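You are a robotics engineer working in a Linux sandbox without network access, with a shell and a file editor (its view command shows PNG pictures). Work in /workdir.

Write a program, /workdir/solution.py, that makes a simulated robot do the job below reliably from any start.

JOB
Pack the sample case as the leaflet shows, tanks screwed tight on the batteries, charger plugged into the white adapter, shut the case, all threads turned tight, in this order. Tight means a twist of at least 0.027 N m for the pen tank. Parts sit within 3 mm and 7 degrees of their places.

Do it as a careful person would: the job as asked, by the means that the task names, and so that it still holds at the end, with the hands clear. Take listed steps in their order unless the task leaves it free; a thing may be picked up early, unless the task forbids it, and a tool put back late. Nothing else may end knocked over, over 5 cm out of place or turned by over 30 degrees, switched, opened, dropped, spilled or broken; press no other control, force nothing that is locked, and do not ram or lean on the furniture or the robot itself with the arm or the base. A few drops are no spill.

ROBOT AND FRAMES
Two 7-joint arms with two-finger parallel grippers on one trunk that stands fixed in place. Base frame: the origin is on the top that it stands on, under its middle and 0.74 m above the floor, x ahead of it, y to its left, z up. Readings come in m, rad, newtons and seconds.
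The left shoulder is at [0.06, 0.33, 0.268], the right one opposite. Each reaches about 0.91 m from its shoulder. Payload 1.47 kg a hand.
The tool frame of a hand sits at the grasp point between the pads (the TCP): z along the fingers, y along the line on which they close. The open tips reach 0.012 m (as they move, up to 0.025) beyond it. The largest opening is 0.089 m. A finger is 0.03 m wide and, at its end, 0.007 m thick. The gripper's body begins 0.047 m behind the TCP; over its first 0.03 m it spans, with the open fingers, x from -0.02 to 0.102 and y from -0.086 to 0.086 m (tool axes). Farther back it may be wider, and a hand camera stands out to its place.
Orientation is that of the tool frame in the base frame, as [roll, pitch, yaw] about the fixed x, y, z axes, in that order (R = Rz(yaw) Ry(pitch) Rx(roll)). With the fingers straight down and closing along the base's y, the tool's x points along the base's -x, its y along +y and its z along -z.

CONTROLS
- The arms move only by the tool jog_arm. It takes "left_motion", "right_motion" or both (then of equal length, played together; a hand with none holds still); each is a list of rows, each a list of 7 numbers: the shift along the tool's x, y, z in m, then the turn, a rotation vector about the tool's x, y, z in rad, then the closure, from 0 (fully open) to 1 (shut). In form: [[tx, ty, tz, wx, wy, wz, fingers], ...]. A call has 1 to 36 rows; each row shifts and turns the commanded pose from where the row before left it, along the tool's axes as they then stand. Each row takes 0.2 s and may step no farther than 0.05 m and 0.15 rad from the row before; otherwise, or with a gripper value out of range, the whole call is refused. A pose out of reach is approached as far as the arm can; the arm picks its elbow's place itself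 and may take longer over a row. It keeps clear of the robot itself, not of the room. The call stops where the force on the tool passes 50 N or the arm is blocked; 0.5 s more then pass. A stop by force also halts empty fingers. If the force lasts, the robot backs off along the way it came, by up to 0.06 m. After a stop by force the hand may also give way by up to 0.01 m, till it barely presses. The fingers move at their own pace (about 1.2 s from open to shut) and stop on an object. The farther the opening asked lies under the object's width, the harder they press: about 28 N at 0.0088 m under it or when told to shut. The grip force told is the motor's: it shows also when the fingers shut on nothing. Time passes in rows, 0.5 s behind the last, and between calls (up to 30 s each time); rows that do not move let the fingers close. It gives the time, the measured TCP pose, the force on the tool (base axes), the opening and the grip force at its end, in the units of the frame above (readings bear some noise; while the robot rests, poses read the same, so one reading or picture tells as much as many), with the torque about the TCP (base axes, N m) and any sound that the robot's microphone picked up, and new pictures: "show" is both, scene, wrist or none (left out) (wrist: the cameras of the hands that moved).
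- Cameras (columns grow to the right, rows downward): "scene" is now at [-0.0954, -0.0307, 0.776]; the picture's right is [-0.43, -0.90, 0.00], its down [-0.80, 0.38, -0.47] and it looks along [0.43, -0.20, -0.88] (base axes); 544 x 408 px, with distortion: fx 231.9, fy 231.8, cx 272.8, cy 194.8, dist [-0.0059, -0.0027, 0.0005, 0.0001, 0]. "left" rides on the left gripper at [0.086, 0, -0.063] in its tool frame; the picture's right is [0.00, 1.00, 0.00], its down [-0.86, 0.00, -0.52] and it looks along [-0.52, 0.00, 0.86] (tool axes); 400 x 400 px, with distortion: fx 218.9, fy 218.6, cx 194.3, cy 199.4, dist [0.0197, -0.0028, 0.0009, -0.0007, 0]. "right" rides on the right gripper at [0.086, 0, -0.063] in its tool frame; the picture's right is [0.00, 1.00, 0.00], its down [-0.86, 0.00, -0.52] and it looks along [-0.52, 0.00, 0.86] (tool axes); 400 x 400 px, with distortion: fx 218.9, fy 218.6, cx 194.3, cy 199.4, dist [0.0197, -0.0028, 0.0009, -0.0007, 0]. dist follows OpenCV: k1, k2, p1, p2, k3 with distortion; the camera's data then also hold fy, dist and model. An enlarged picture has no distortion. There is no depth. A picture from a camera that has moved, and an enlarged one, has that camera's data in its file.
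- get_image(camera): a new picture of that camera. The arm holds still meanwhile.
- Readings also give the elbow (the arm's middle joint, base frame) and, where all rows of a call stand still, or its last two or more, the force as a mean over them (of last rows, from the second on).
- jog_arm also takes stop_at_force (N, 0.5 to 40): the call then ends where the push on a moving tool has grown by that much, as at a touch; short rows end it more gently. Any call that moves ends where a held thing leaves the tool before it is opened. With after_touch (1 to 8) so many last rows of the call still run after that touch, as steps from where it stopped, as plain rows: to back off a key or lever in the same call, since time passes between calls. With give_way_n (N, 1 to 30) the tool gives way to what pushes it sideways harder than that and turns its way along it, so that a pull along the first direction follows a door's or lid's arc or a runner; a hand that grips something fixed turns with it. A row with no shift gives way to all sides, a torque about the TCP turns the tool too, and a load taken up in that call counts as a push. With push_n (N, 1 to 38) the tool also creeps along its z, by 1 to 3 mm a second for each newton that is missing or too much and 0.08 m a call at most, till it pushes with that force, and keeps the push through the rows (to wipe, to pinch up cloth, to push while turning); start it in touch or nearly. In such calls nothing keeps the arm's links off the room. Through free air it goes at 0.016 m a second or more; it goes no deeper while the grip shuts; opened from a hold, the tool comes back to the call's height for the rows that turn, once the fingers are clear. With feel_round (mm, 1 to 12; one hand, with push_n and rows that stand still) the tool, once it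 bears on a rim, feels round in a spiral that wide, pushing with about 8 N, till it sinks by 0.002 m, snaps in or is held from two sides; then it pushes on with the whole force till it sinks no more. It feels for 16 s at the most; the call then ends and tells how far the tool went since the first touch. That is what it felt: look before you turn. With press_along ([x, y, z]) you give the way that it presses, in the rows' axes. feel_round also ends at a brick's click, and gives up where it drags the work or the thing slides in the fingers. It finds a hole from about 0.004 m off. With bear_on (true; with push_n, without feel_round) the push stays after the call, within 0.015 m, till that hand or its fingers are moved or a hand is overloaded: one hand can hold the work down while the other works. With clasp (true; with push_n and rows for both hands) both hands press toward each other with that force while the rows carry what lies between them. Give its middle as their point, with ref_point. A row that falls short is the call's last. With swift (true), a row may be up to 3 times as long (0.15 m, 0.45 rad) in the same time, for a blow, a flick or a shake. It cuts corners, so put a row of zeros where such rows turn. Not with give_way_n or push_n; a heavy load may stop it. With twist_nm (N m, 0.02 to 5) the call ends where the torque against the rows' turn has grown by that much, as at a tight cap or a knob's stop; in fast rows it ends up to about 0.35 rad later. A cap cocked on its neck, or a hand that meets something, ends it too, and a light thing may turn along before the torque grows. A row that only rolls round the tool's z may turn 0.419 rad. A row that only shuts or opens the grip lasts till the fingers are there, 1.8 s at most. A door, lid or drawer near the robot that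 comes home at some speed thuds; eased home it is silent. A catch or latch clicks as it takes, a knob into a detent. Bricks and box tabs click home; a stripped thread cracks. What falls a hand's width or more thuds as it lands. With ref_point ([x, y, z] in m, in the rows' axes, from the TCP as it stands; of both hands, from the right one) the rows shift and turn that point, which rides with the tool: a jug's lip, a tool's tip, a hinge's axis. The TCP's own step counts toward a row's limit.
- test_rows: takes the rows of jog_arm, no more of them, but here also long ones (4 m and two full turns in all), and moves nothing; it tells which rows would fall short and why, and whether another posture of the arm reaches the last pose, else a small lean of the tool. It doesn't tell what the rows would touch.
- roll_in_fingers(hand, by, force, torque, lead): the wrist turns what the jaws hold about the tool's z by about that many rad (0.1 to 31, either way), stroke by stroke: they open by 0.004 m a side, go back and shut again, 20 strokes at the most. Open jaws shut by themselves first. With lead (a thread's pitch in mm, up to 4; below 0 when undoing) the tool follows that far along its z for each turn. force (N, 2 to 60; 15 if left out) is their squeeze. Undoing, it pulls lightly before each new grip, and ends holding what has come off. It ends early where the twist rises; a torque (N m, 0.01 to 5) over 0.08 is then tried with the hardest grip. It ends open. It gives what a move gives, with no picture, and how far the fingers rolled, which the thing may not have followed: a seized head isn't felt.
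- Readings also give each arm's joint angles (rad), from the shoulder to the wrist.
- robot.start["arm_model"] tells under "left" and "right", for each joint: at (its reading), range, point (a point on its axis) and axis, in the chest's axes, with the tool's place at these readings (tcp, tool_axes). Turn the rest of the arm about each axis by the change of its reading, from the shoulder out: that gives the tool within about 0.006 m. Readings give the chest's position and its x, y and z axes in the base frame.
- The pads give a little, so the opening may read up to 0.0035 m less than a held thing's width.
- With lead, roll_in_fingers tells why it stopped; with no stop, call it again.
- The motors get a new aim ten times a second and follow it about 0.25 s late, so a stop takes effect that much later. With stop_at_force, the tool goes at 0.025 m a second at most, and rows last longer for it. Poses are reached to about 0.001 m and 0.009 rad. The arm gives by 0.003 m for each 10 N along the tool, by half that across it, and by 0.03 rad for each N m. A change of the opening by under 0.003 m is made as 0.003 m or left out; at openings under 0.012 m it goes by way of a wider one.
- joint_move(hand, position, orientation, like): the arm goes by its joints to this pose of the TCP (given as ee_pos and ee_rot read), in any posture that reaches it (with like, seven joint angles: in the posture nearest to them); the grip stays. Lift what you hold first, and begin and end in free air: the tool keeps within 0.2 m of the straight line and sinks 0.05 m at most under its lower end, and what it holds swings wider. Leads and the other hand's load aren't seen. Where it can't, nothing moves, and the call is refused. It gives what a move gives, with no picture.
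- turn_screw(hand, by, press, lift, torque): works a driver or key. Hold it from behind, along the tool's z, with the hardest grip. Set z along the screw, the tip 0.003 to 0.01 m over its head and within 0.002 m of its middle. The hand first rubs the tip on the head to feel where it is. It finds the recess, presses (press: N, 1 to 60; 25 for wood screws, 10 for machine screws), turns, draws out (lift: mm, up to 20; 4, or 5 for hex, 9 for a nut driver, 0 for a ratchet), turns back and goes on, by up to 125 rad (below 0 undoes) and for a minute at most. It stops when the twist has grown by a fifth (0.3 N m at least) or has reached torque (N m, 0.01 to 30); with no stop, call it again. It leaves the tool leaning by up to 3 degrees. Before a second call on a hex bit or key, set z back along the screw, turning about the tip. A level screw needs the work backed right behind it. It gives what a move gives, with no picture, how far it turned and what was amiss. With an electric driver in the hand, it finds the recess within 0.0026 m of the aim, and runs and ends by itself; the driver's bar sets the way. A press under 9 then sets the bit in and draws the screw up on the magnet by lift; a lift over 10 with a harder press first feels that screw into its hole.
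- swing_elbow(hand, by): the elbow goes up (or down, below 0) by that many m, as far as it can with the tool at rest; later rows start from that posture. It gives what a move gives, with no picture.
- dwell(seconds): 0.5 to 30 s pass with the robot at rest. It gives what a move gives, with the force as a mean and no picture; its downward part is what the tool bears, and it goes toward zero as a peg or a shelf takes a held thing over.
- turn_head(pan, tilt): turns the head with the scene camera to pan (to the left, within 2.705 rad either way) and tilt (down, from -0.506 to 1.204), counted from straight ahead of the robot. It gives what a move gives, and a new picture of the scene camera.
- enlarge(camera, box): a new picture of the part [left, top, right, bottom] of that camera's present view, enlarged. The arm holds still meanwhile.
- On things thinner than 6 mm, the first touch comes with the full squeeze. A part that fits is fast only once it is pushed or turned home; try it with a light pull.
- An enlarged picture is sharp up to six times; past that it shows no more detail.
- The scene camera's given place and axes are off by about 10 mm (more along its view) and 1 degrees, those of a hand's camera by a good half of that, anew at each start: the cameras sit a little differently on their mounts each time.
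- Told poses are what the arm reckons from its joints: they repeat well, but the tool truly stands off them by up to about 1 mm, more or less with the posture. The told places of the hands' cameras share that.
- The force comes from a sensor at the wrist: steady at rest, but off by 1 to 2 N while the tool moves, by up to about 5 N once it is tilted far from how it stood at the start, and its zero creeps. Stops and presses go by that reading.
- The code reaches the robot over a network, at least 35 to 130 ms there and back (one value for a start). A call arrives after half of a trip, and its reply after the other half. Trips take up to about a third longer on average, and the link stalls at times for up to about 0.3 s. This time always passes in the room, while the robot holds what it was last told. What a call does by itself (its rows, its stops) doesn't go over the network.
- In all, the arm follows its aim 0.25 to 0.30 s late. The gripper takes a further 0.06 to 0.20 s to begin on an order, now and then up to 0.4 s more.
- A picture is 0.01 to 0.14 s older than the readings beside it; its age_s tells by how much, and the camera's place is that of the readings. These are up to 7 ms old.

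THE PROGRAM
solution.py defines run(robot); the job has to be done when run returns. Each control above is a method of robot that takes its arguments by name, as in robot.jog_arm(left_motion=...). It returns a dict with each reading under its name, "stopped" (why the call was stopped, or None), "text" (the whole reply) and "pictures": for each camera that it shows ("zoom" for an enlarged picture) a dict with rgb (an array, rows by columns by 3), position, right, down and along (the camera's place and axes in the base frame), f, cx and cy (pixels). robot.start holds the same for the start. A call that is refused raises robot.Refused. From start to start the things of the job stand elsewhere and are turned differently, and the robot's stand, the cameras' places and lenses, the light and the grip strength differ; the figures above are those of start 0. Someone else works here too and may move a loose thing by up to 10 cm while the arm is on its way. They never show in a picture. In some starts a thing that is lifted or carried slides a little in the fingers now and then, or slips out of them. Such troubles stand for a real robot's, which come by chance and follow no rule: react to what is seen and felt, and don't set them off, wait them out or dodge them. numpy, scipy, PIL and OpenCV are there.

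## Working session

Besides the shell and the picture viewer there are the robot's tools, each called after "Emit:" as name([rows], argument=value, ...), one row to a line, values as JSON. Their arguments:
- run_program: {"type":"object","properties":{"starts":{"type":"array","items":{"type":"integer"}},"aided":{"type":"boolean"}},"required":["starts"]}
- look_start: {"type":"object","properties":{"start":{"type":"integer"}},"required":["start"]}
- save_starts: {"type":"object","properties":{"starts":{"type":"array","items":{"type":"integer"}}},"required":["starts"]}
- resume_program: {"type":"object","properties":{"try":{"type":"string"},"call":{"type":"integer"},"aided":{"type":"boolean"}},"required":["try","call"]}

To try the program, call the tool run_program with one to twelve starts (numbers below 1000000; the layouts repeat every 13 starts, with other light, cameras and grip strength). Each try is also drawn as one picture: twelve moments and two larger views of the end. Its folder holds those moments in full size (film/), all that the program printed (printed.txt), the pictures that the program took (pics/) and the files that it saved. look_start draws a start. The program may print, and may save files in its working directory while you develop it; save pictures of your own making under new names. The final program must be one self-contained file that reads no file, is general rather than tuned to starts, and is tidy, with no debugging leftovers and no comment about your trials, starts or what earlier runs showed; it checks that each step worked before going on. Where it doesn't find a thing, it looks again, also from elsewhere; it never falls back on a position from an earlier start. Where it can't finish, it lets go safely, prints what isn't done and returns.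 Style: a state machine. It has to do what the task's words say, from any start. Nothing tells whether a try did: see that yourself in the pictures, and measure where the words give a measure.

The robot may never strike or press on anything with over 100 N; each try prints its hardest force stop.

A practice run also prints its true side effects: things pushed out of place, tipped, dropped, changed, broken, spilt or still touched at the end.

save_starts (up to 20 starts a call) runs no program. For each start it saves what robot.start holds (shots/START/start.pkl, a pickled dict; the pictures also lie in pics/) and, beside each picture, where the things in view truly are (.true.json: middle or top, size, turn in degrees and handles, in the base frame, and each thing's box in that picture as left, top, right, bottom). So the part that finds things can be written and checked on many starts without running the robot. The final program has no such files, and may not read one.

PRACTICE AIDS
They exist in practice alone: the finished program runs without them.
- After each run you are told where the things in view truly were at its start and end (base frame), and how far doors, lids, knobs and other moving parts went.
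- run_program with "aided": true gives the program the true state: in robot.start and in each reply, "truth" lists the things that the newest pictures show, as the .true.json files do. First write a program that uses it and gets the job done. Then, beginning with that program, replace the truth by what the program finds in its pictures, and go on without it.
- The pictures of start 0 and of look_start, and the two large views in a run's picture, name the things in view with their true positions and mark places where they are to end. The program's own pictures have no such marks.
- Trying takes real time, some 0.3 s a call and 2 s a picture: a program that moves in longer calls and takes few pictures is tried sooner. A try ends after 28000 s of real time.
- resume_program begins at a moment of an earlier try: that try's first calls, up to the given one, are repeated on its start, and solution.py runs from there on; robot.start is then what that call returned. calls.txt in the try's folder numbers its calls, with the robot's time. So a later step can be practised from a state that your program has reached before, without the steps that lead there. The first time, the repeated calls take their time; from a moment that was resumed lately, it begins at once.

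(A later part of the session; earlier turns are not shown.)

View /workdir/pics/m1.png

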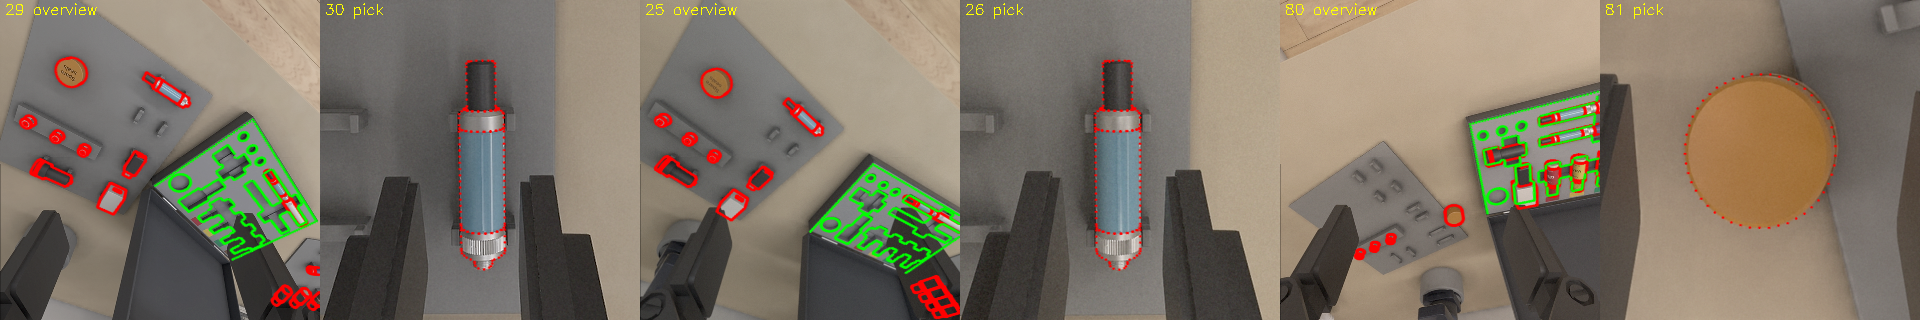

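```bash
cd /workdir && wc -l src/*.py && cat dev/mk.sh
```

```text
  108 src/a_geom.py
  208 src/b_arm.py
  142 src/c_shapes.py
  252 src/d_vision.py
   68 src/e_models.py
   90 src/f_parts.py
  212 src/g_hand.py
  137 src/h_cell.py
  152 src/h_finder.py
  112 src/i_handling.py
  225 src/j_pens.py
  192 src/m_machine.py
 1898 total
#!/bin/sh
cd /workdir; cat src/*.py "$@" > solution.py; python3 -m py_compile solution.py
```

```bash
cd /workdir && cat src/a_geom.py src/b_arm.py
```

```text
"""Pack the sample case as its leaflet shows and shut it.

The hand cameras are calibrated on their own fingers, every part is found by its colours and measured by
fitting its outline, and the arms move on routes that are checked against the lid, the room and each other.
Poses are 4 x 4 matrices in the base frame; lengths are in metres unless a table says millimetres.
"""
import itertools
from collections import Counter
from dataclasses import dataclass, field
from enum import Enum, auto

import cv2
import numpy as np
from scipy.sparse.csgraph import dijkstra
from scipy.spatial.transform import Rotation

MM = 0.001
DEG = np.pi / 180
UP = np.array([0.0, 0.0, 1.0])


class Trouble(Exception):
    """A step did not work; the state machine takes stock and tries it again."""


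# ---------------------------------------------------------------- geometry

def shift(x=0.0, y=0.0, z=0.0):
    pose = np.eye(4)
    pose[:3, 3] = x, y, z
    return pose


def turn(x=0.0, y=0.0, z=0.0):
    pose = np.eye(4)
    pose[:3, :3] = cv2.Rodrigues(np.array([x, y, z], float))[0]
    return pose


def inv(pose):
    return np.linalg.inv(pose)


def apply(pose, points):
    """Points (..., n, 3) carried by a pose or by a stack of poses."""
    points = np.asarray(points, float)
    if points.ndim == 1:
        return pose[..., :3, :3] @ points + pose[..., :3, 3]
    return points @ np.swapaxes(pose[..., :3, :3], -1, -2) + pose[..., None, :3, 3]


def unit(vectors):
    return vectors / np.maximum(np.linalg.norm(vectors, axis=-1, keepdims=True), 1e-12)


def rotvec(pose):
    return Rotation.from_matrix(pose[..., :3, :3]).as_rotvec()


def nudge(pose, change):
    """The pose shifted by change[:3] and turned about its origin by change[3:], both in the outer frame."""
    moved = turn(*change[3:]) @ pose
    moved[:3, 3] = pose[:3, 3] + change[:3]
    return moved


def offset(start, end):
    """The change that nudges start onto end."""
    return np.r_[end[:3, 3] - start[:3, 3], rotvec(end @ inv(start))]


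def raised(pose, height):
    return shift(z=height) @ pose


def heading(vector):
    return np.arctan2(vector[1], vector[0])


def angle_between(a, b):
    return np.arccos(np.clip(unit(a) @ unit(b), -1, 1))


def frame(origin, x_axis, z_hint):
    """The pose with this origin and x axis whose z axis lies nearest to z_hint."""
    x_axis = unit(np.asarray(x_axis, float))
    y_axis = unit(np.cross(z_hint, x_axis))
    pose = shift(*origin)
    pose[:3, :3] = np.c_[x_axis, y_axis, np.cross(x_axis, y_axis)]
    return pose


def aligned(pose, like):
    """The pose of a round part, rolled about its axis to agree with another."""
    return frame(pose[:3, 3], pose[:3, 0], like[:3, 2])


def pointing_down(yaw, lean=0.0):
    """Fingers down with the camera's side at this heading; the hand's top leans toward that side."""
    return turn(z=yaw) @ turn(x=np.pi) @ turn(y=-lean)


def box_distance(pose, half, points):
    """Signed distance of points from a box."""
    beyond = np.abs((points - pose[:3, 3]) @ pose[:3, :3]) - half
    return np.linalg.norm(np.maximum(beyond, 0), axis=-1) + np.minimum(beyond.max(-1), 0)


# ---------------------------------------------------------------- arms and routes

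FULL_OPENING = 0.0887
# Balls round the right arm's links with all joints at zero, from its base: link, x, y, z, radius (mm).
LINK_BALLS = np.array([
    (0, 0, 0, 30, 64), (0, 0, 0, 90, 50), (0, 0, 0, 140, 50), (1, 0, 0, 200, 50), (1, 0, -10, 268, 56),
    (1, 0, 40, 268, 54), (2, 0, 110, 268, 28), (2, 0, 95, 315, 48), (2, 0, 85, 370, 50), (2, 0, 40, 390, 55),
    (2, 0, 0, 400, 55), (3, 0, 0, 470, 48), (3, 30, 0, 530, 50), (3, 52, 0, 561, 50), (3, 52, -40, 561, 50),
    (3, 40, 0, 590, 45), (4, 52, -85, 561, 48), (4, 30, -85, 620, 40), (4, -10, -50, 680, 50),
    (4, -25, 0, 710, 48), (5, -25, 0, 770, 45), (5, -25, 20, 830, 40), (5, -25, 50, 903, 45),
    (6, -25, -20, 903, 45), (6, -65, -10, 900, 45), (6, -101, 0, 890, 42), (6, -101, 0, 940, 42),
    (7, -101, 0, 990, 40), (7, -101, 0, 1035, 43)])
# Balls round the gripper's body, the box on its back and its camera, in the tool frame: x, y, z, radius (mm).
BODY_BALLS = np.array([
    (0, 28, -70, 28), (0, -28, -70, 28), (0, 0, -70, 28), (0, 18, -100, 36), (0, -18, -100, 36),
    (-38, 0, -92, 22), (-38, 0, -110, 22), (93, 0, -75, 21), (65, 0, -97, 15)])
# Boxes round the head's foot and stalk, the leaflet's stand and the two walls: pose and half sizes.
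ROOM = [(shift(-0.025, 0, 0.07), (0.07, 0.045, 0.07)), (shift(0.04, 0, 0.085), (0.035, 0.022, 0.022)),
        (shift(-0.06, -0.01, 0.4), (0.085, 0.04, 0.4)), (shift(-0.05, -0.64, 0.107) @ turn(y=-28 * DEG), (0.06, 0.24, 0.15)),
        (shift(0, 0.96, 0.5), (2, 0.5, 1)), (shift(-0.64, 0, 0.5), (0.5, 2, 1))]
WORK_AREA = np.array([(0.08, -0.82), (0.42, 0.30)])
TABLE_AREA = np.array([(0.08, -0.88), (0.48, 0.38)])
ROUTE_FLOOR = 0.045
ROUTE_MARGIN = 0.012
WORK_MARGIN = 0.007
NO_LOAD = np.zeros((0, 4))
NO_OTHER_ARM = np.full((1, 3), 9.0), np.zeros(1)


def finger_tip(opening):
    """How far the finger tips reach beyond the TCP at this opening."""
    return np.sqrt(0.055 ** 2 - (0.035465 - (FULL_OPENING - opening) / 2) ** 2) - 0.030039


def finger_balls(opening):
    """Balls round the knuckles (first four) and the fingers, in the tool frame."""
    half, tip = opening / 2, finger_tip(opening)
    side = [(0, 0.033 + 0.7 * half, -0.042, 0.021), (0, 0.016 + half, -0.02, 0.017)]
    side += [(x, half + 0.005, tip - z, 0.0085) for x in (-0.008, 0.008) for z in (0.009, 0.026)]
    return np.array([(x, sign * y, z, r) for x, y, z, r in side for sign in (1, -1)])


class Arm:
    """Kinematics of one arm, for stacks of postures."""

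    def __init__(self, start, side):
        model, chest = start["arm_model"][side], np.array(start["chest position"])
        self.mirror = 1 if side == "right" else -1
        self.reading, self.limits = np.array(model["at"]), np.array(model["range"])
        self.axes, self.points = unit(np.array(model["axis"], float)), np.array(model["point"]) + chest
        self.twists = np.zeros((7, 4, 4))
        for twist, axis, point in zip(self.twists, self.axes, self.points):
            twist[:3, :3] = np.cross(np.eye(3), axis)
            twist[:3, 3] = np.cross(point, axis)
        self.tool_at_reading = frame(np.array(model["tcp"]) + chest, model["tool_axes"][0], model["tool_axes"][2])
        self.base = self.points[0] * (1, 1, 0)
        self.link_of = LINK_BALLS[:, 0]
        upright = LINK_BALLS[:, 1:4] * (MM, self.mirror * MM, MM) + self.base
        self.centres = apply(inv(self.links(np.zeros(7)))[self.link_of], upright[:, None])

    def links(self, joints):
        change = (joints - self.reading)[..., None, None]
        steps = np.eye(4) + np.sin(change) * self.twists + (1 - np.cos(change)) * (self.twists @ self.twists)
        poses = [np.broadcast_to(np.eye(4), steps.shape[:-3] + (4, 4))]
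        for joint in range(7):
            poses.append(poses[-1] @ steps[..., joint, :, :])
        return np.stack(poses, -3)

    def tool(self, joints):
        return self.links(joints)[..., 7, :, :] @ self.tool_at_reading

    def balls(self, joints, tool_balls):
        """Centres and radii of the balls of the links, followed by those that ride with the tool."""
        links = self.links(joints)
        on_links = apply(links[..., self.link_of, :, :], self.centres)[..., 0, :]
        on_tool = apply(links[..., 7, :, :] @ self.tool_at_reading, tool_balls[:, :3])
        return np.concatenate([on_links, on_tool], -2), np.r_[LINK_BALLS[:, 4] * MM, tool_balls[:, 3]]

    def solve(self, goal, joints, rounds):
        """The postures nearest to the given ones that put the tool at the goal, and which of them get there."""
        for _ in range(rounds):
            links = self.links(joints)
            tool = links[:, 7] @ self.tool_at_reading
            axes = (links[:, :7, :3, :3] @ self.axes[:, :, None])[..., 0]
            levers = tool[:, None, :3, 3] - apply(links[:, :7], self.points[:, None])[:, :, 0]
            error = np.c_[goal[..., :3, 3] - tool[:, :3, 3],
                          0.3 * rotvec(goal[..., :3, :3] @ np.swapaxes(tool[:, :3, :3], 1, 2))]
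            effect = np.concatenate([np.cross(axes, levers), 0.3 * axes], 2)
            step = (effect @ np.linalg.solve(np.swapaxes(effect, 1, 2) @ effect + 1e-4 * np.eye(6),
                                             error[..., None]))[..., 0]
            step /= np.maximum(1, np.abs(step).max(1, keepdims=True) / 0.5)
            joints = np.clip(joints + step, self.limits[:, 0] + 0.08, self.limits[:, 1] - 0.08)
        return joints, np.linalg.norm(error, axis=1) < 1.5 * MM

    def seeds(self, goal):
        """Rough postures with the elbow up, from which to solve for a goal."""
        bearing = self.mirror * heading(apply(goal, (0, 0, -0.2)) - self.base)
        return np.array([(bearing - elbow, -0.3, elbow, 2.3, wrist, 1.2, roll) for elbow in (-1.2, -0.6, 0, 0.6, 1.2)
                         for wrist in (-1.2, 0, 1.2) for roll in (-2.0, 0, 2.0)])


class Planner:
    """Clearance, postures and routes of one arm among boxes and the balls of the other arm."""

    def __init__(self, arm, joints, opening, load, boxes, others):
        self.arm, self.joints, self.boxes, self.others = arm, joints, boxes, others
        self.loaded = len(load) > 0
        self.tool_balls = np.vstack([BODY_BALLS * MM, finger_balls(opening), load])
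        link_of = np.r_[arm.link_of, np.full(len(self.tool_balls), 8)]
        self.tips = np.arange(len(link_of)) >= len(LINK_BALLS) + len(BODY_BALLS) + 4
        self.moving = link_of >= 2
        near, far = link_of[:, None], link_of[None]
        self.pairs = np.nonzero((near <= 2) & (far >= 5) | (near <= 4) & (far >= 7) | (near == 5) & (far == 8))

    def clearance(self, joints, working=False):
        """The least gap of each posture. At work the fingers may go down among the parts and to the other hand."""
        centres, radii = self.arm.balls(joints, self.tool_balls)
        first, second = self.pairs
        own = np.linalg.norm(centres[:, first] - centres[:, second], axis=-1) - radii[first] - radii[second]
        gaps = np.min([box_distance(pose, half, centres) for pose, half in self.boxes], 0)
        away = centres[..., 2] - 0.02
        squares = (centres ** 2).sum(-1)[..., None] - 2 * centres @ self.others[0].T + (self.others[0] ** 2).sum(-1)
        away = np.minimum(away, (np.sqrt(np.abs(squares)) - self.others[1]).min(-1))
        gaps = np.minimum(gaps, np.where(self.tips & working, np.inf, away)) - radii
        return np.minimum(gaps[:, self.moving].min(1), own.min(1))

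    def lowest(self, joints):
        centres, radii = self.arm.balls(joints, self.tool_balls)
        return (centres[..., 2] - radii)[:, self.moving].min(1)

    def follow(self, joints, poses):
        """Where straight moves through the poses lead from each posture, and the least gap on the way."""
        least = self.clearance(joints, working=True)
        for start, end in zip(poses, poses[1:]):
            change = offset(start, end)
            count = int(max(np.linalg.norm(change[:3]) / 0.03, np.linalg.norm(change[3:]) / 0.15)) + 1
            for step in range(1, count + 1):
                joints, reached = self.arm.solve(nudge(start, change * step / count), joints, 3)
                least = np.where(reached, np.minimum(least, self.clearance(joints, working=True)), -1)
        return joints, least

    def postures(self, poses, margin=ROUTE_MARGIN):
        """(cost, posture) at the first pose, best first, from which the others are reached in straight moves."""
        joints, reached = self.arm.solve(poses[0], np.vstack([self.joints, self.arm.seeds(poses[0])]), 22)
        joints = joints[reached]
        if not len(joints):
            return []
        ends, gaps = self.follow(joints, poses)
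        slack = np.minimum(np.abs(joints[..., None] - self.arm.limits), np.abs(ends[..., None] - self.arm.limits))
        costs = (60 * np.maximum(0.035 - gaps, 0) + 2 * np.maximum(0.4 - slack.min((1, 2)), 0)
                 + 0.1 * np.abs(joints - self.joints).max(1) + 0.15 * np.abs(joints[:, 2])
                 + 0.1 * np.abs(joints[:, 4]) + np.maximum(0.3 - joints[:, 5], 0))
        return [(costs[k], joints[k]) for k in np.argsort(costs) if gaps[k] >= margin]

    def route(self, goal):
        """Postures that lead to the goal on straight lines of the joints, or None. A load stays low over the table."""
        ends = np.array([self.joints, goal])
        places = self.arm.tool(ends)[:, :3, 3]
        margin = min(ROUTE_MARGIN, self.clearance(ends).min() - 2 * MM)
        floor = min(ROUTE_FLOOR, self.lowest(ends).min() - 2 * MM)
        low = np.minimum(WORK_AREA[0], places[:, :2].min(0) - 0.01)
        high = np.maximum(WORK_AREA[1], places[:, :2].max(0) + 0.01)
        random = np.random.default_rng(0)
        for count, headroom in ((0, 0.04), (60, 0.04), (150, 0.08), (200, 0.25), (400, 0.35)):
            ceiling = places[:, 2].max() + (headroom if self.loaded else headroom + 0.15)

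            def free(joints):
                at = self.arm.tool(joints)[:, :3, 3]
                over_table = (at[:, :2] > low).all(1) & (at[:, :2] < high).all(1)
                return ((self.clearance(joints) >= margin) & (self.lowest(joints) > floor) & (at[:, 2] < ceiling)
                        & (over_table | (not self.loaded)))

            nodes = ends
            if count:
                share = np.clip(random.uniform(-0.2, 1.2, (count, 1)), 0, 1)
                seeds = ends[0] + share * (ends[1] - ends[0]) + random.normal(0, 0.1 + headroom, (count, 7))
                vias = self.arm.tool(seeds)
                vias[:, :2, 3] += random.normal(0, 0.06, (count, 2))
                vias[:, 2, 3] = random.uniform(places[:, 2].min(), ceiling, count)
                joints = self.arm.solve(vias, seeds, 6)[0]
                nodes = np.vstack([ends, joints[free(joints)]])
            path = self._shortest(nodes, free)
            if path:
                return path
        return None

    @staticmethod
    def _shortest(nodes, free):
        """The shortest free way from the first node to the second; edges are checked only when they are needed."""
        weights = np.linalg.norm((nodes[:, None] - nodes) * (1, 1, 0.7, 1, 0.5, 0.7, 0.4), axis=-1) ** 1.2 + 0.1
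        checked = set()
        for _ in range(250):
            lengths, before = dijkstra(weights, indices=1, return_predecessors=True)
            if np.isinf(lengths[0]):
                return None
            path = [0]
            while path[-1] != 1:
                path.append(before[path[-1]])
            for a, b in sorted(set(zip(path, path[1:])) - checked):
                if not free(np.linspace(nodes[a], nodes[b], int(np.abs(nodes[a] - nodes[b]).max() / 0.04) + 2)).all():
                    weights[a, b] = weights[b, a] = 0
                    break
                checked.add((a, b))
            else:
                return list(nodes[path[1:]])
        return None
```

```bash
cd /workdir && cat src/c_shapes.py src/d_vision.py
```

```text
# ---------------------------------------------------------------- shapes

SIDES = np.arange(24) * 2 * np.pi / 24


def ring(half_y, half_z=None, corner=None):
    """A rounded rectangle or a circle, as its reach (mm) toward each of the SIDES."""
    half_z = half_y if half_z is None else half_z
    corner = min(half_y, half_z) if corner is None else corner
    return (half_y - corner) * np.abs(np.cos(SIDES)) + (half_z - corner) * np.abs(np.sin(SIDES)) + corner


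def along(corners, spacing, closed=False):
    """Evenly spaced points of a polygon, and its direction at each."""
    corners = np.vstack([corners, corners[:1]]) if closed else np.asarray(corners, float)
    legs = np.diff(corners, axis=0)
    ends = np.cumsum(np.linalg.norm(legs, axis=1))
    count = int(ends[-1] / spacing + 0.5)
    run = (np.arange(count) + 0.5) * ends[-1] / max(count, 1)
    leg = np.searchsorted(ends, run)
    return corners[leg + 1] - unit(legs)[leg] * (ends[leg] - run)[:, None], unit(legs)[leg]


class Shape:
    """Coloured convex solids, each lofted between two sections along x: (colour, x0, section0, x1, section1) in mm."""

    def __init__(self, solids):
        self.solids = solids
        self.colours = np.array([solid[0] for solid in solids] + ["outside"])
        half = (SIDES[1] - SIDES[0]) / 2
        planes, corners = [], []
        for _, x0, section0, x1, section1 in solids:
            slope = (section1 - section0) / (x1 - x0)
            sides = np.c_[-slope, np.cos(SIDES), np.sin(SIDES), (section0 - slope * x0) * MM]
            planes.append(np.vstack([sides, (-1, 0, 0, -x0 * MM), (1, 0, 0, x1 * MM)]))
            corners.append([np.c_[np.full(len(SIDES), x),
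                                  (np.roll(reach, -1) * -np.sin(SIDES) + reach * np.sin(SIDES + 2 * half)),
                                  (np.roll(reach, -1) * np.cos(SIDES) - reach * np.cos(SIDES + 2 * half))]
                            * (MM, MM / np.sin(2 * half), MM / np.sin(2 * half))
                            for x, reach in ((x0, section0), (x1, section1))])
        self.planes, self.corners = np.array(planes), np.array(corners)
        self.low, self.high = self.corners.min((0, 1, 2)), self.corners.max((0, 1, 2))
        self.middle, self.size = (self.low + self.high) / 2, self.high - self.low

    def __add__(self, other):
        return Shape(self.solids + other.solids)

    def cast(self, eye, points, grown=0.0):
        """Along the sight lines from the eye to the points: how far the shape is, and which solid (-1: none)."""
        room = (self.planes[..., 3] + grown - self.planes[..., :3] @ eye).astype(np.float32)[..., None]
        rate = (self.planes[..., :3] @ unit(points - eye).T + 1e-9).astype(np.float32)
        depth = room / rate
        enter, leave = np.where(rate < 0, depth, 0).max(1), np.where(rate > 0, depth, np.inf).min(1)
        enter = np.where(enter < leave, enter, np.inf)
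        return enter.min(0), np.where(np.isfinite(enter.min(0)), enter.argmin(0), -1)

    def outline(self, eye, spacing=1.2 * MM):
        """The colour borders that the eye sees: points, directions across them, and the colours on both sides."""
        lines = []
        for solid, (planes, (first, last)) in enumerate(zip(self.planes, self.corners)):
            facing = planes[:len(SIDES), :3] @ eye > planes[:len(SIDES), 3]
            pieces = [along(first, spacing, True), along(last, spacing, True)]
            pieces += [along([first[k], last[k]], spacing) for k in np.nonzero(facing != np.roll(facing, -1))[0]]
            lines += [(points, tangents, np.full(len(points), solid)) for points, tangents in pieces]
        points, tangents, own = (np.concatenate(column) for column in zip(*lines))
        across = unit(np.cross(tangents, points - eye))
        depth, solid = (a.reshape(2, -1) for a in self.cast(eye, np.vstack([points - 0.15 * MM * across,
                                                                           points + 0.15 * MM * across])))
        open_view = (solid == own) | (depth > np.linalg.norm(points - eye, axis=1) - 0.5 * MM)
        colours = self.colours[solid]
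        keep = (solid == own).any(0) & open_view.all(0) & (colours[0] != colours[1])
        return points[keep], across[keep], colours[:, keep]

    def balls(self):
        """Balls along x that fill the shape."""
        radius = min(self.size.min(), self.size[0]) / 2
        count = int(self.size[0] / radius)
        return np.array([(x, 0, 0, radius) for x in np.linspace(self.low[0] + radius, self.high[0] - radius, count)])

    def points(self, pose):
        return apply(pose, self.corners.reshape(-1, 3))


def turned(*stations):
    """A round shape from stations (x, radius, colour up to the next station or None) in mm."""
    return Shape([(colour, x0, ring(r0), x1, ring(r1))
                  for (x0, r0, colour), (x1, r1, _) in zip(stations, stations[1:]) if colour])


def block(colour, x0, x1, half_y, half_z, corner):
    """A box with rounded edges."""
    steps = [(corner * (1 - np.cos(angle)), corner * (1 - np.sin(angle))) for angle in (12 * DEG, 45 * DEG, 78 * DEG)]
    stations = [(x0 + x, cut) for x, cut in steps] + [(x1 - x, cut) for x, cut in steps[::-1]]
    stations = [(x, ring(half_y - cut, half_z - cut, corner - cut)) for x, cut in stations]
    return Shape([(colour, *first, *last) for first, last in zip(stations, stations[1:])])


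def battery_shape(colour):
    return turned((-82.1, 6, colour), (-81.1, 7, "metal"), (-78.2, 7, colour), (-6.05, 7, "metal"), (-0.5, 7, "metal"),
                  (0, 6.5, None), (-1, 4.2, "hole"), (0.03, 4.2, None))


def bottle_shape(colour):
    return turned((0, 8.05, "cream"), (1.45, 9.5, "cream"), (4.15, 9.5, colour), (36.15, 9.5, "cream"),
                  (39.6, 9.5, "cream"), (42.1, 7.3, colour), (59.5, 7.3, colour), (62.1, 4.9, None))


TANK = turned((-4.65, 2, "metal"), (-3.75, 2.9, "metal"), (0, 2.9, None), (0, 6.3, "metal"), (0.75, 7.05, "metal"),
              (9.1, 7.05, "blue"), (41.1, 7.05, "metal"), (45.6, 7.05, "metal"), (47.15, 5.45, "black"), (47.2, 5.4, None),
              (47.15, 4.5, "black"), (61.5, 4.5, "black"), (62.15, 3.85, None))
CAR_ADAPTER = turned((0, 10.8, "black"), (1.65, 12.45, "black"), (5.25, 12.45, "orange"), (8, 12.45, "black"),
                     (19.1, 12.45, "black"), (20.1, 11.45, None), (20.1, 9.5, "black"), (52.2, 9.5, "black"),
                     (55.3, 6.8, None), (55.3, 2.4, "metal"), (57.5, 2.4, "metal"), (58, 1.9, None))
CHARGER = (block("black", -33.65, 0, 9.9, 6.9, 2.5) + turned((-34.05, 5.55, "metal"), (-33, 5.55, None))
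           + turned((-34.1, 3.35, "black"), (-33, 3.35, None))
           + Shape([("white", -0.1, ring(6.05, 2.3, 0), 9.1, ring(6.05, 2.3, 0)),
                    ("white", 9.1, ring(6.05, 2.3, 0), 9.9, ring(5.45, 1.7, 0))]))
ADAPTER = block("white", 0, 40, 15, 12, 1.2) + Shape([("hole", -0.05, ring(6.4, 2.65, 0), 1, ring(6.4, 2.65, 0))])
TIN = turned((0, 15.2, "orange"), (0.5, 15.7, "orange"), (18.9, 15.7, "orange"), (19.9, 14.7, None))
COIL = (turned((0, 6, "outside"), (8, 6, None), (9.7, 7.2, "metal"), (9.8, 7.2, None), (9.8, 6.47, "metal"),
               (19.1, 6.47, None), (19.1, 6.65, "navy"), (20.6, 6.65, None), (20.6, 6.47, "white"), (21.1, 6.47, "white"),
               (22, 5.55, None)) + turned((21, 2.53, "black"), (22.05, 2.53, None)))


def finger_boxes(opening):
    """The two fingers' plates and backings in the tool frame: middle and half sizes."""
    tip = finger_tip(opening)
    return [((0, sign * (opening / 2 + y), tip - z), half) for sign in (1, -1)
            for y, z, half in ((0.0035, 0.03, (0.016, 0.0035, 0.03)), (0.012, 0.043, (0.008, 0.006, 0.035)))]


def hidden_by_fingers(tool, opening, eye, points, margin=0.8 * MM):
    """Which sight lines pass through a finger, or close by one, be it before the point or behind it."""
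    eye, points = apply(inv(tool), eye), apply(inv(tool), points)
    rate = points - eye + 1e-12
    hidden = np.zeros(len(points), bool)
    for middle, half in finger_boxes(opening):
        a, b = (np.subtract(middle, half) - margin - eye) / rate, (np.add(middle, half) + margin - eye) / rate
        hidden |= np.minimum(a, b).max(1) < np.maximum(a, b).min(1)
    return hidden


# ---------------------------------------------------------------- vision

# Colours against the boards' grey, as logarithms: brightness, red over green, green over blue.
PALETTE = {"red": (-0.5, 0.88, -0.09), "yellow": (0, 0.12, 0.72), "green": (-0.4, -0.79, 0.3), "brown": (-0.6, 0.29, 0.22),
           "purple": (-0.45, 0.27, -0.54), "blue": (0.1, -0.28, -0.13), "orange": (-0.2, 0.37, 0.62)}
# Colours told by their contrast with what lies beside them: the step in brightness, and their tint.
SHADES = {"white": (0.25, 0, 0), "cream": (0.25, 0.05, 0.16), "black": (-0.2, 0, 0)}


class Picture:
    """An undistorted picture with its camera's pose (x right, y down, z along the view)."""

    def __init__(self, shot, pose, grey=0.0):
        self.pose, self.eye, self.maps = pose, pose[:3, 3], {}
        self.focal, self.centre = shot["f"], np.array([shot["cx"], shot["cy"]])
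        self.size = np.array(shot["rgb"].shape[1::-1])
        self.tones = np.log(cv2.GaussianBlur(shot["rgb"].astype(np.float32), (0, 0), 0.8) + 12) - np.float32(grey)

    def pixels(self, points):
        local = (points - self.eye) @ self.pose[:3, :3]
        return self.centre + self.focal * local[..., :2] / np.maximum(local[..., 2:], 0.01)

    def shows(self, pixels, border=2):
        return ((pixels > border) & (pixels < self.size - 1 - border)).all(-1)

    def conceals(self, points, hidden):
        """Which points lie outside the picture or, by hidden(eye, points), behind something."""
        return ~self.shows(self.pixels(points), 3) | hidden(self.eye, points)

    def on_level(self, pixels, height):
        """Where the sight lines of the pixels meet a level plane."""
        rays = np.c_[(pixels - self.centre) / self.focal, np.ones(len(pixels))] @ self.pose[:3, :3].T
        return self.eye + rays * (height - self.eye[2]) / np.minimum(rays[:, 2:], -1e-3)

    def sample(self, image, pixels):
        pixels = pixels.astype(np.float32)
        return cv2.remap(image, pixels[..., 0], pixels[..., 1], cv2.INTER_LINEAR, borderMode=cv2.BORDER_REPLICATE)

    def grey(self):
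        """The tone of the boards and the foam: of all that is not dark in the work area, the less yellow part."""
        pixels = self.pixels(work_grid(4 * MM, 0.0))
        tones = self.sample(self.tones, pixels[None, self.shows(pixels, 40)])[0]
        tones = tones[tones.mean(1) > np.percentile(tones.mean(1), 80) - 0.8]
        yellow = tones[:, 0] - tones[:, 2]
        return np.median(tones[yellow < np.percentile(yellow, 10) + 0.12], 0)

    def likeness(self, colour):
        """A map of how well each pixel agrees with a colour; a step of 1 is a clear border."""
        if colour not in self.maps:
            light, tint = self.tones.mean(2), -np.diff(self.tones) @ np.complex64([1, 1j])
            if colour in SHADES:
                step, *wanted = SHADES[colour]
                self.maps[colour] = light / step - np.abs(tint - complex(*wanted)) / 0.2
            else:
                brightness, *wanted = PALETTE[colour]
                ratio = tint / complex(*wanted)
                self.maps[colour] = (np.clip((np.abs(ratio) - 0.4) / 0.25, 0, 1)
                                     * np.exp(-(np.angle(ratio) / 0.25) ** 2 - ((light - brightness) / 0.9) ** 2))
        return self.maps[colour]

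    def edges(self, points, across, brighter, reach):
        """For each outline point the strongest edge near it: its pixel, its normal and a weight.

        brighter is +1 or -1 where the picture is known to get brighter or darker across the outline, else 0.
        """
        pixels = self.pixels(points)
        tangent = unit(self.pixels(points + 0.1 * MM * np.cross(unit(points - self.eye), across)) - pixels)
        normal = np.c_[tangent[:, 1], -tangent[:, 0]]
        normal *= np.sign(((self.pixels(points + 0.1 * MM * across) - pixels) * normal).sum(1, keepdims=True))
        steps = np.arange(-reach - 2, reach + 2.01, 0.5)
        lines = pixels[:, None] + steps[:, None] * normal[:, None]
        profile = np.mean([self.sample(self.tones, lines + side * tangent[:, None]) for side in (-1.5, 0, 1.5)], 0)
        profile = np.exp(profile) / np.exp(profile.mean(1, keepdims=True))
        slope, steps = profile[:, 2:] - profile[:, :-2], steps[1:-1]
        strength = np.linalg.norm(slope, axis=2) * (slope.sum(2) * brighter[:, None] >= 0)
        before, here, after = strength[:, :-2], strength[:, 1:-1], strength[:, 2:]
        merit = np.sqrt(here) * (here >= before) * (here > after) * np.exp(-(steps[1:-1] / reach) ** 2)
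        best = np.arange(len(points)), merit.argmax(1)
        a, b, c = before[best], here[best], after[best]
        found = steps[1:-1][best[1]] + 0.25 * (a - c) / np.minimum(a - 2 * b + c, -1e-9)
        weight = np.clip(b / 0.08 - 0.25, 0, 1) * (merit[best] > 0) * self.shows(pixels, 3)
        return pixels + np.clip(found, -reach - 1, reach + 1)[:, None] * normal, normal, weight


def fit(views, pose, spread, reach, axes=np.eye(3), prior=None, pivot=(0, 0, 0)):
    """Lay a model's outline on the edges of pictures; gives the pose and the share of the outline that was found.

    views holds (picture, outline) pairs, where outline(picture, pose) gives the points, their directions across
    and the brighter side in the model's frame. spread tells how far the pose may lie from the prior (three
    shifts along the axes, three turns about the model's pivot), and reach how far off edges are sought at first.
    """
    prior = pose if prior is None else prior
    scale = np.kron(np.eye(2), axes.T) / np.array(spread)[:, None]
    stiffness, share, to_pivot = scale.T @ scale, 0.0, shift(*pivot)
    for stage, shrink in enumerate((1, 0.7, 0.45, 0.3, 0.2, 0.12)):
        if stage % 2 == 0:
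            outlines = [outline(picture, pose) for picture, outline in views]
        matches = []
        for (picture, _), (points, across, brighter) in zip(views, outlines):
            if len(points) < 8:
                return prior, 0.0
            density = picture.focal / np.linalg.norm(apply(pose, points.mean(0)) - picture.eye)
            near = max(2.0, shrink * reach * density)
            found = picture.edges(apply(pose, points), across @ pose[:3, :3].T, brighter, near)
            matches.append((picture, points, *found, near, max(0.3, 0.06 * MM * density)))
        for _ in range(3):
            normal_matrix, agreeing = stiffness.copy(), []
            gradient = stiffness @ offset(prior @ to_pivot, pose @ to_pivot)
            for picture, points, pixels, normal, weight, near, noise in matches:
                placed = apply(pose, points)
                local = (placed - picture.eye) @ picture.pose[:3, :3]
                misfit = ((picture.pixels(placed) - pixels) * normal).sum(1)
                effect = np.c_[normal, -(normal * local[:, :2]).sum(1) / local[:, 2]] @ picture.pose[:3, :3].T
                effect *= picture.focal / local[:, 2:]
                effect = np.c_[effect, np.cross(placed - apply(pose, pivot), effect)]
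                trust = weight / (1 + (misfit / max(2 * noise, near / 3)) ** 2) ** 2 * 40 / len(points) / noise ** 2
                normal_matrix += effect.T @ (effect * trust[:, None])
                gradient += effect.T @ (trust * misfit)
                agreeing.append((weight > 0) & (np.abs(misfit) < 3 * noise))
            pose = nudge(pose @ to_pivot, -np.linalg.solve(normal_matrix, gradient)) @ inv(to_pivot)
            share = np.concatenate(agreeing).mean()
    return pose, share


def shape_outline(shape, hidden, light=("white", "cream")):
    """The outline function of a part; hidden(eye, points) tells which points other things hide."""
    def outline(picture, pose):
        points, across, colours = shape.outline(apply(inv(pose), picture.eye))
        shade = 1.0 * np.isin(colours, light) - np.isin(colours, ("black", "navy", "hole"))
        keep = ~picture.conceals(apply(pose, points), hidden)
        return points[keep], across[keep], np.sign(shade[1] - shade[0])[keep]
    return outline


def in_batches(score, poses):
    return np.concatenate([np.zeros(0)] + [score(poses[k:k + 4000]) for k in range(0, len(poses), 4000)])


def spread_out(places, stances):
    """Each of the stances at each of the places."""
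    poses = np.repeat(np.array(stances)[None], len(places), 0)
    poses[..., :3, 3] += places[:, None]
    return poses.reshape(-1, 4, 4)


def search(score, poses, moves, keep=8):
    """The best poses by a score: the given ones are ranked, then the best are improved by ever smaller moves."""
    mixes = np.array(list(itertools.product((0, -1, 1), repeat=len(moves)))) @ np.array(moves)
    poses = poses[np.argsort(-in_batches(score, poses))[:keep]]
    for size in (1, 0.5, 0.5, 0.25):
        tries = np.repeat(poses[:, None], len(mixes), 1)
        tries[..., :3, :3] = Rotation.from_rotvec(size * mixes[:, 3:]).as_matrix() @ tries[..., :3, :3]
        tries[..., :3, 3] += size * mixes[:, :3]
        values = score(tries.reshape(-1, 4, 4)).reshape(len(poses), -1)
        poses, values = tries[np.arange(len(poses)), values.argmax(1)], values.max(1)
    order = np.argsort(-values)
    return poses[order], values[order]


def lattice(pose, moves, counts):
    """The pose nudged by all whole multiples of the moves, up to counts either way."""
    mixes = np.array(list(itertools.product(*[range(-count, count + 1) for count in counts]))) @ np.array(moves)
    poses = np.tile(pose, (len(mixes), 1, 1))
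    poses[:, :3, :3] = Rotation.from_rotvec(mixes[:, 3:]).as_matrix() @ pose[:3, :3]
    poses[:, :3, 3] += mixes[:, :3]
    return poses


def contrast_score(picture, points, across, brighter, width):
    """A score of poses: how far the picture gets brighter, darker or at least different across an outline as it should."""
    def score(poses):
        inner, outer = (picture.sample(picture.tones, picture.pixels(apply(poses, points + side * width * across)))
                        for side in (-1, 1))
        step = np.where(brighter == 0, np.abs(outer - inner).max(2), (outer - inner).mean(2) * brighter)
        return np.clip(step, -0.3, 0.3).mean(1) / 0.3
    return score


def colour_score(picture, shape, eye, width, hidden=None):
    """A score of poses: how far the shape's colours, as seen from an eye in its frame, begin and end where they should."""
    points, across, _ = shape.outline(eye, 1.5 * width)
    pairs = np.array([points - width * across, points + width * across])
    colours = shape.colours[shape.cast(eye, pairs.reshape(-1, 3))[1]].reshape(2, -1)
    usable = (colours[0] != colours[1]) & (~(hidden(pairs[0]) | hidden(pairs[1])) if hidden else True)
    groups = [(colour, np.concatenate([pairs[:, usable & (colours[0] == colour)], pairs[::-1, usable & (colours[1] == colour)]], 1))
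              for colour in (*PALETTE, *SHADES)]
    groups = [(colour, samples) for colour, samples in groups if samples.size]
    weights = np.sqrt([samples.size for _, samples in groups])

    def score(poses):
        total = np.zeros(len(poses))
        for (colour, samples), weight in zip(groups, weights):
            inside, outside = (picture.sample(picture.likeness(colour), picture.pixels(apply(poses, side))) for side in samples)
            total += weight / weights.sum() * np.clip(inside - outside, -1, 1).mean(1)
        return total
    return score


def work_grid(spacing, height):
    """Points all over the part of the table where things may lie."""
    (x0, y0), (x1, y1) = TABLE_AREA
    return np.stack(np.meshgrid(np.arange(x0, x1, spacing), np.arange(y0, y1, spacing), height), -1).reshape(-1, 3)


def search_near(score, pose, steps, counts, pivot, axes=np.eye(3)):
    """The best poses, and their scores, up to counts steps away: three shifts along the axes, three turns about the pivot."""
    to_pivot, searched = shift(*pivot), np.nonzero(counts)[0]
    moves = (np.kron(np.eye(2), axes.T) * np.array(steps)[:, None])[searched]
    poses, values = search(lambda poses: score(poses @ inv(to_pivot)),
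                           lattice(pose @ to_pivot, moves, np.array(counts)[searched]), moves, 3)
    return poses @ inv(to_pivot), values


def match(picture, shape, pose, counts, hidden):
    """The pose near a resting one at which the shape's colours agree best with the picture, and its score."""
    score = colour_score(picture, shape, apply(inv(pose), picture.eye), 1.3 * MM,
                         lambda points: picture.conceals(apply(pose, points), hidden))
    poses, values = search_near(score, pose, [2 * MM] * 3 + [5 * DEG] * 3, counts, shape.middle)
    return poses[0], values[0]


def combine(sightings):
    """The nudge that sets a part on its mate, from (eye, part's pose, mate's pose) for each camera.

    A camera is trusted across its line of sight far more than along it.
    """
    weights, sums = np.zeros((6, 6)), np.zeros(6)
    for eye, part, mate in sightings:
        sideways = unit(np.cross(mate[:3, 0], part[:3, 3] - eye))
        weight = np.eye(6)
        weight[:3, :3] += 30 * np.outer(sideways, sideways)
        weight[3:, 3:] += 30 * np.outer(np.cross(mate[:3, 0], sideways), np.cross(mate[:3, 0], sideways))
        weights, sums = weights + weight, sums + weight @ offset(part, mate)
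    return np.linalg.solve(weights, sums)


def stitch(shots):
    """One shot from overlapping enlarged shots of a view, from the top left one to the bottom right one."""
    first, last = shots[0], shots[-1]
    size = [int(len(last["rgb"]) + first[key] - last[key]) - 2 for key in ("cx", "cy")]
    canvas = np.zeros((size[1], size[0], 3), np.float32)
    for shot in shots:
        scale = first["f"] / shot["f"]
        onto = np.array([[scale, 0, first["cx"] - scale * shot["cx"]], [0, scale, first["cy"] - scale * shot["cy"]]])
        tile = cv2.warpAffine(shot["rgb"].astype(np.float32), onto, size, borderValue=(np.nan,) * 3)
        covered = np.isfinite(tile[..., 0])
        shared = covered & (canvas.min(2) > 40)
        exposure = np.median(canvas[shared] / (tile[shared] + 0.1)) if shared.any() else 1.0
        canvas[covered] = exposure * tile[covered]
    return {**first, "rgb": canvas}
```

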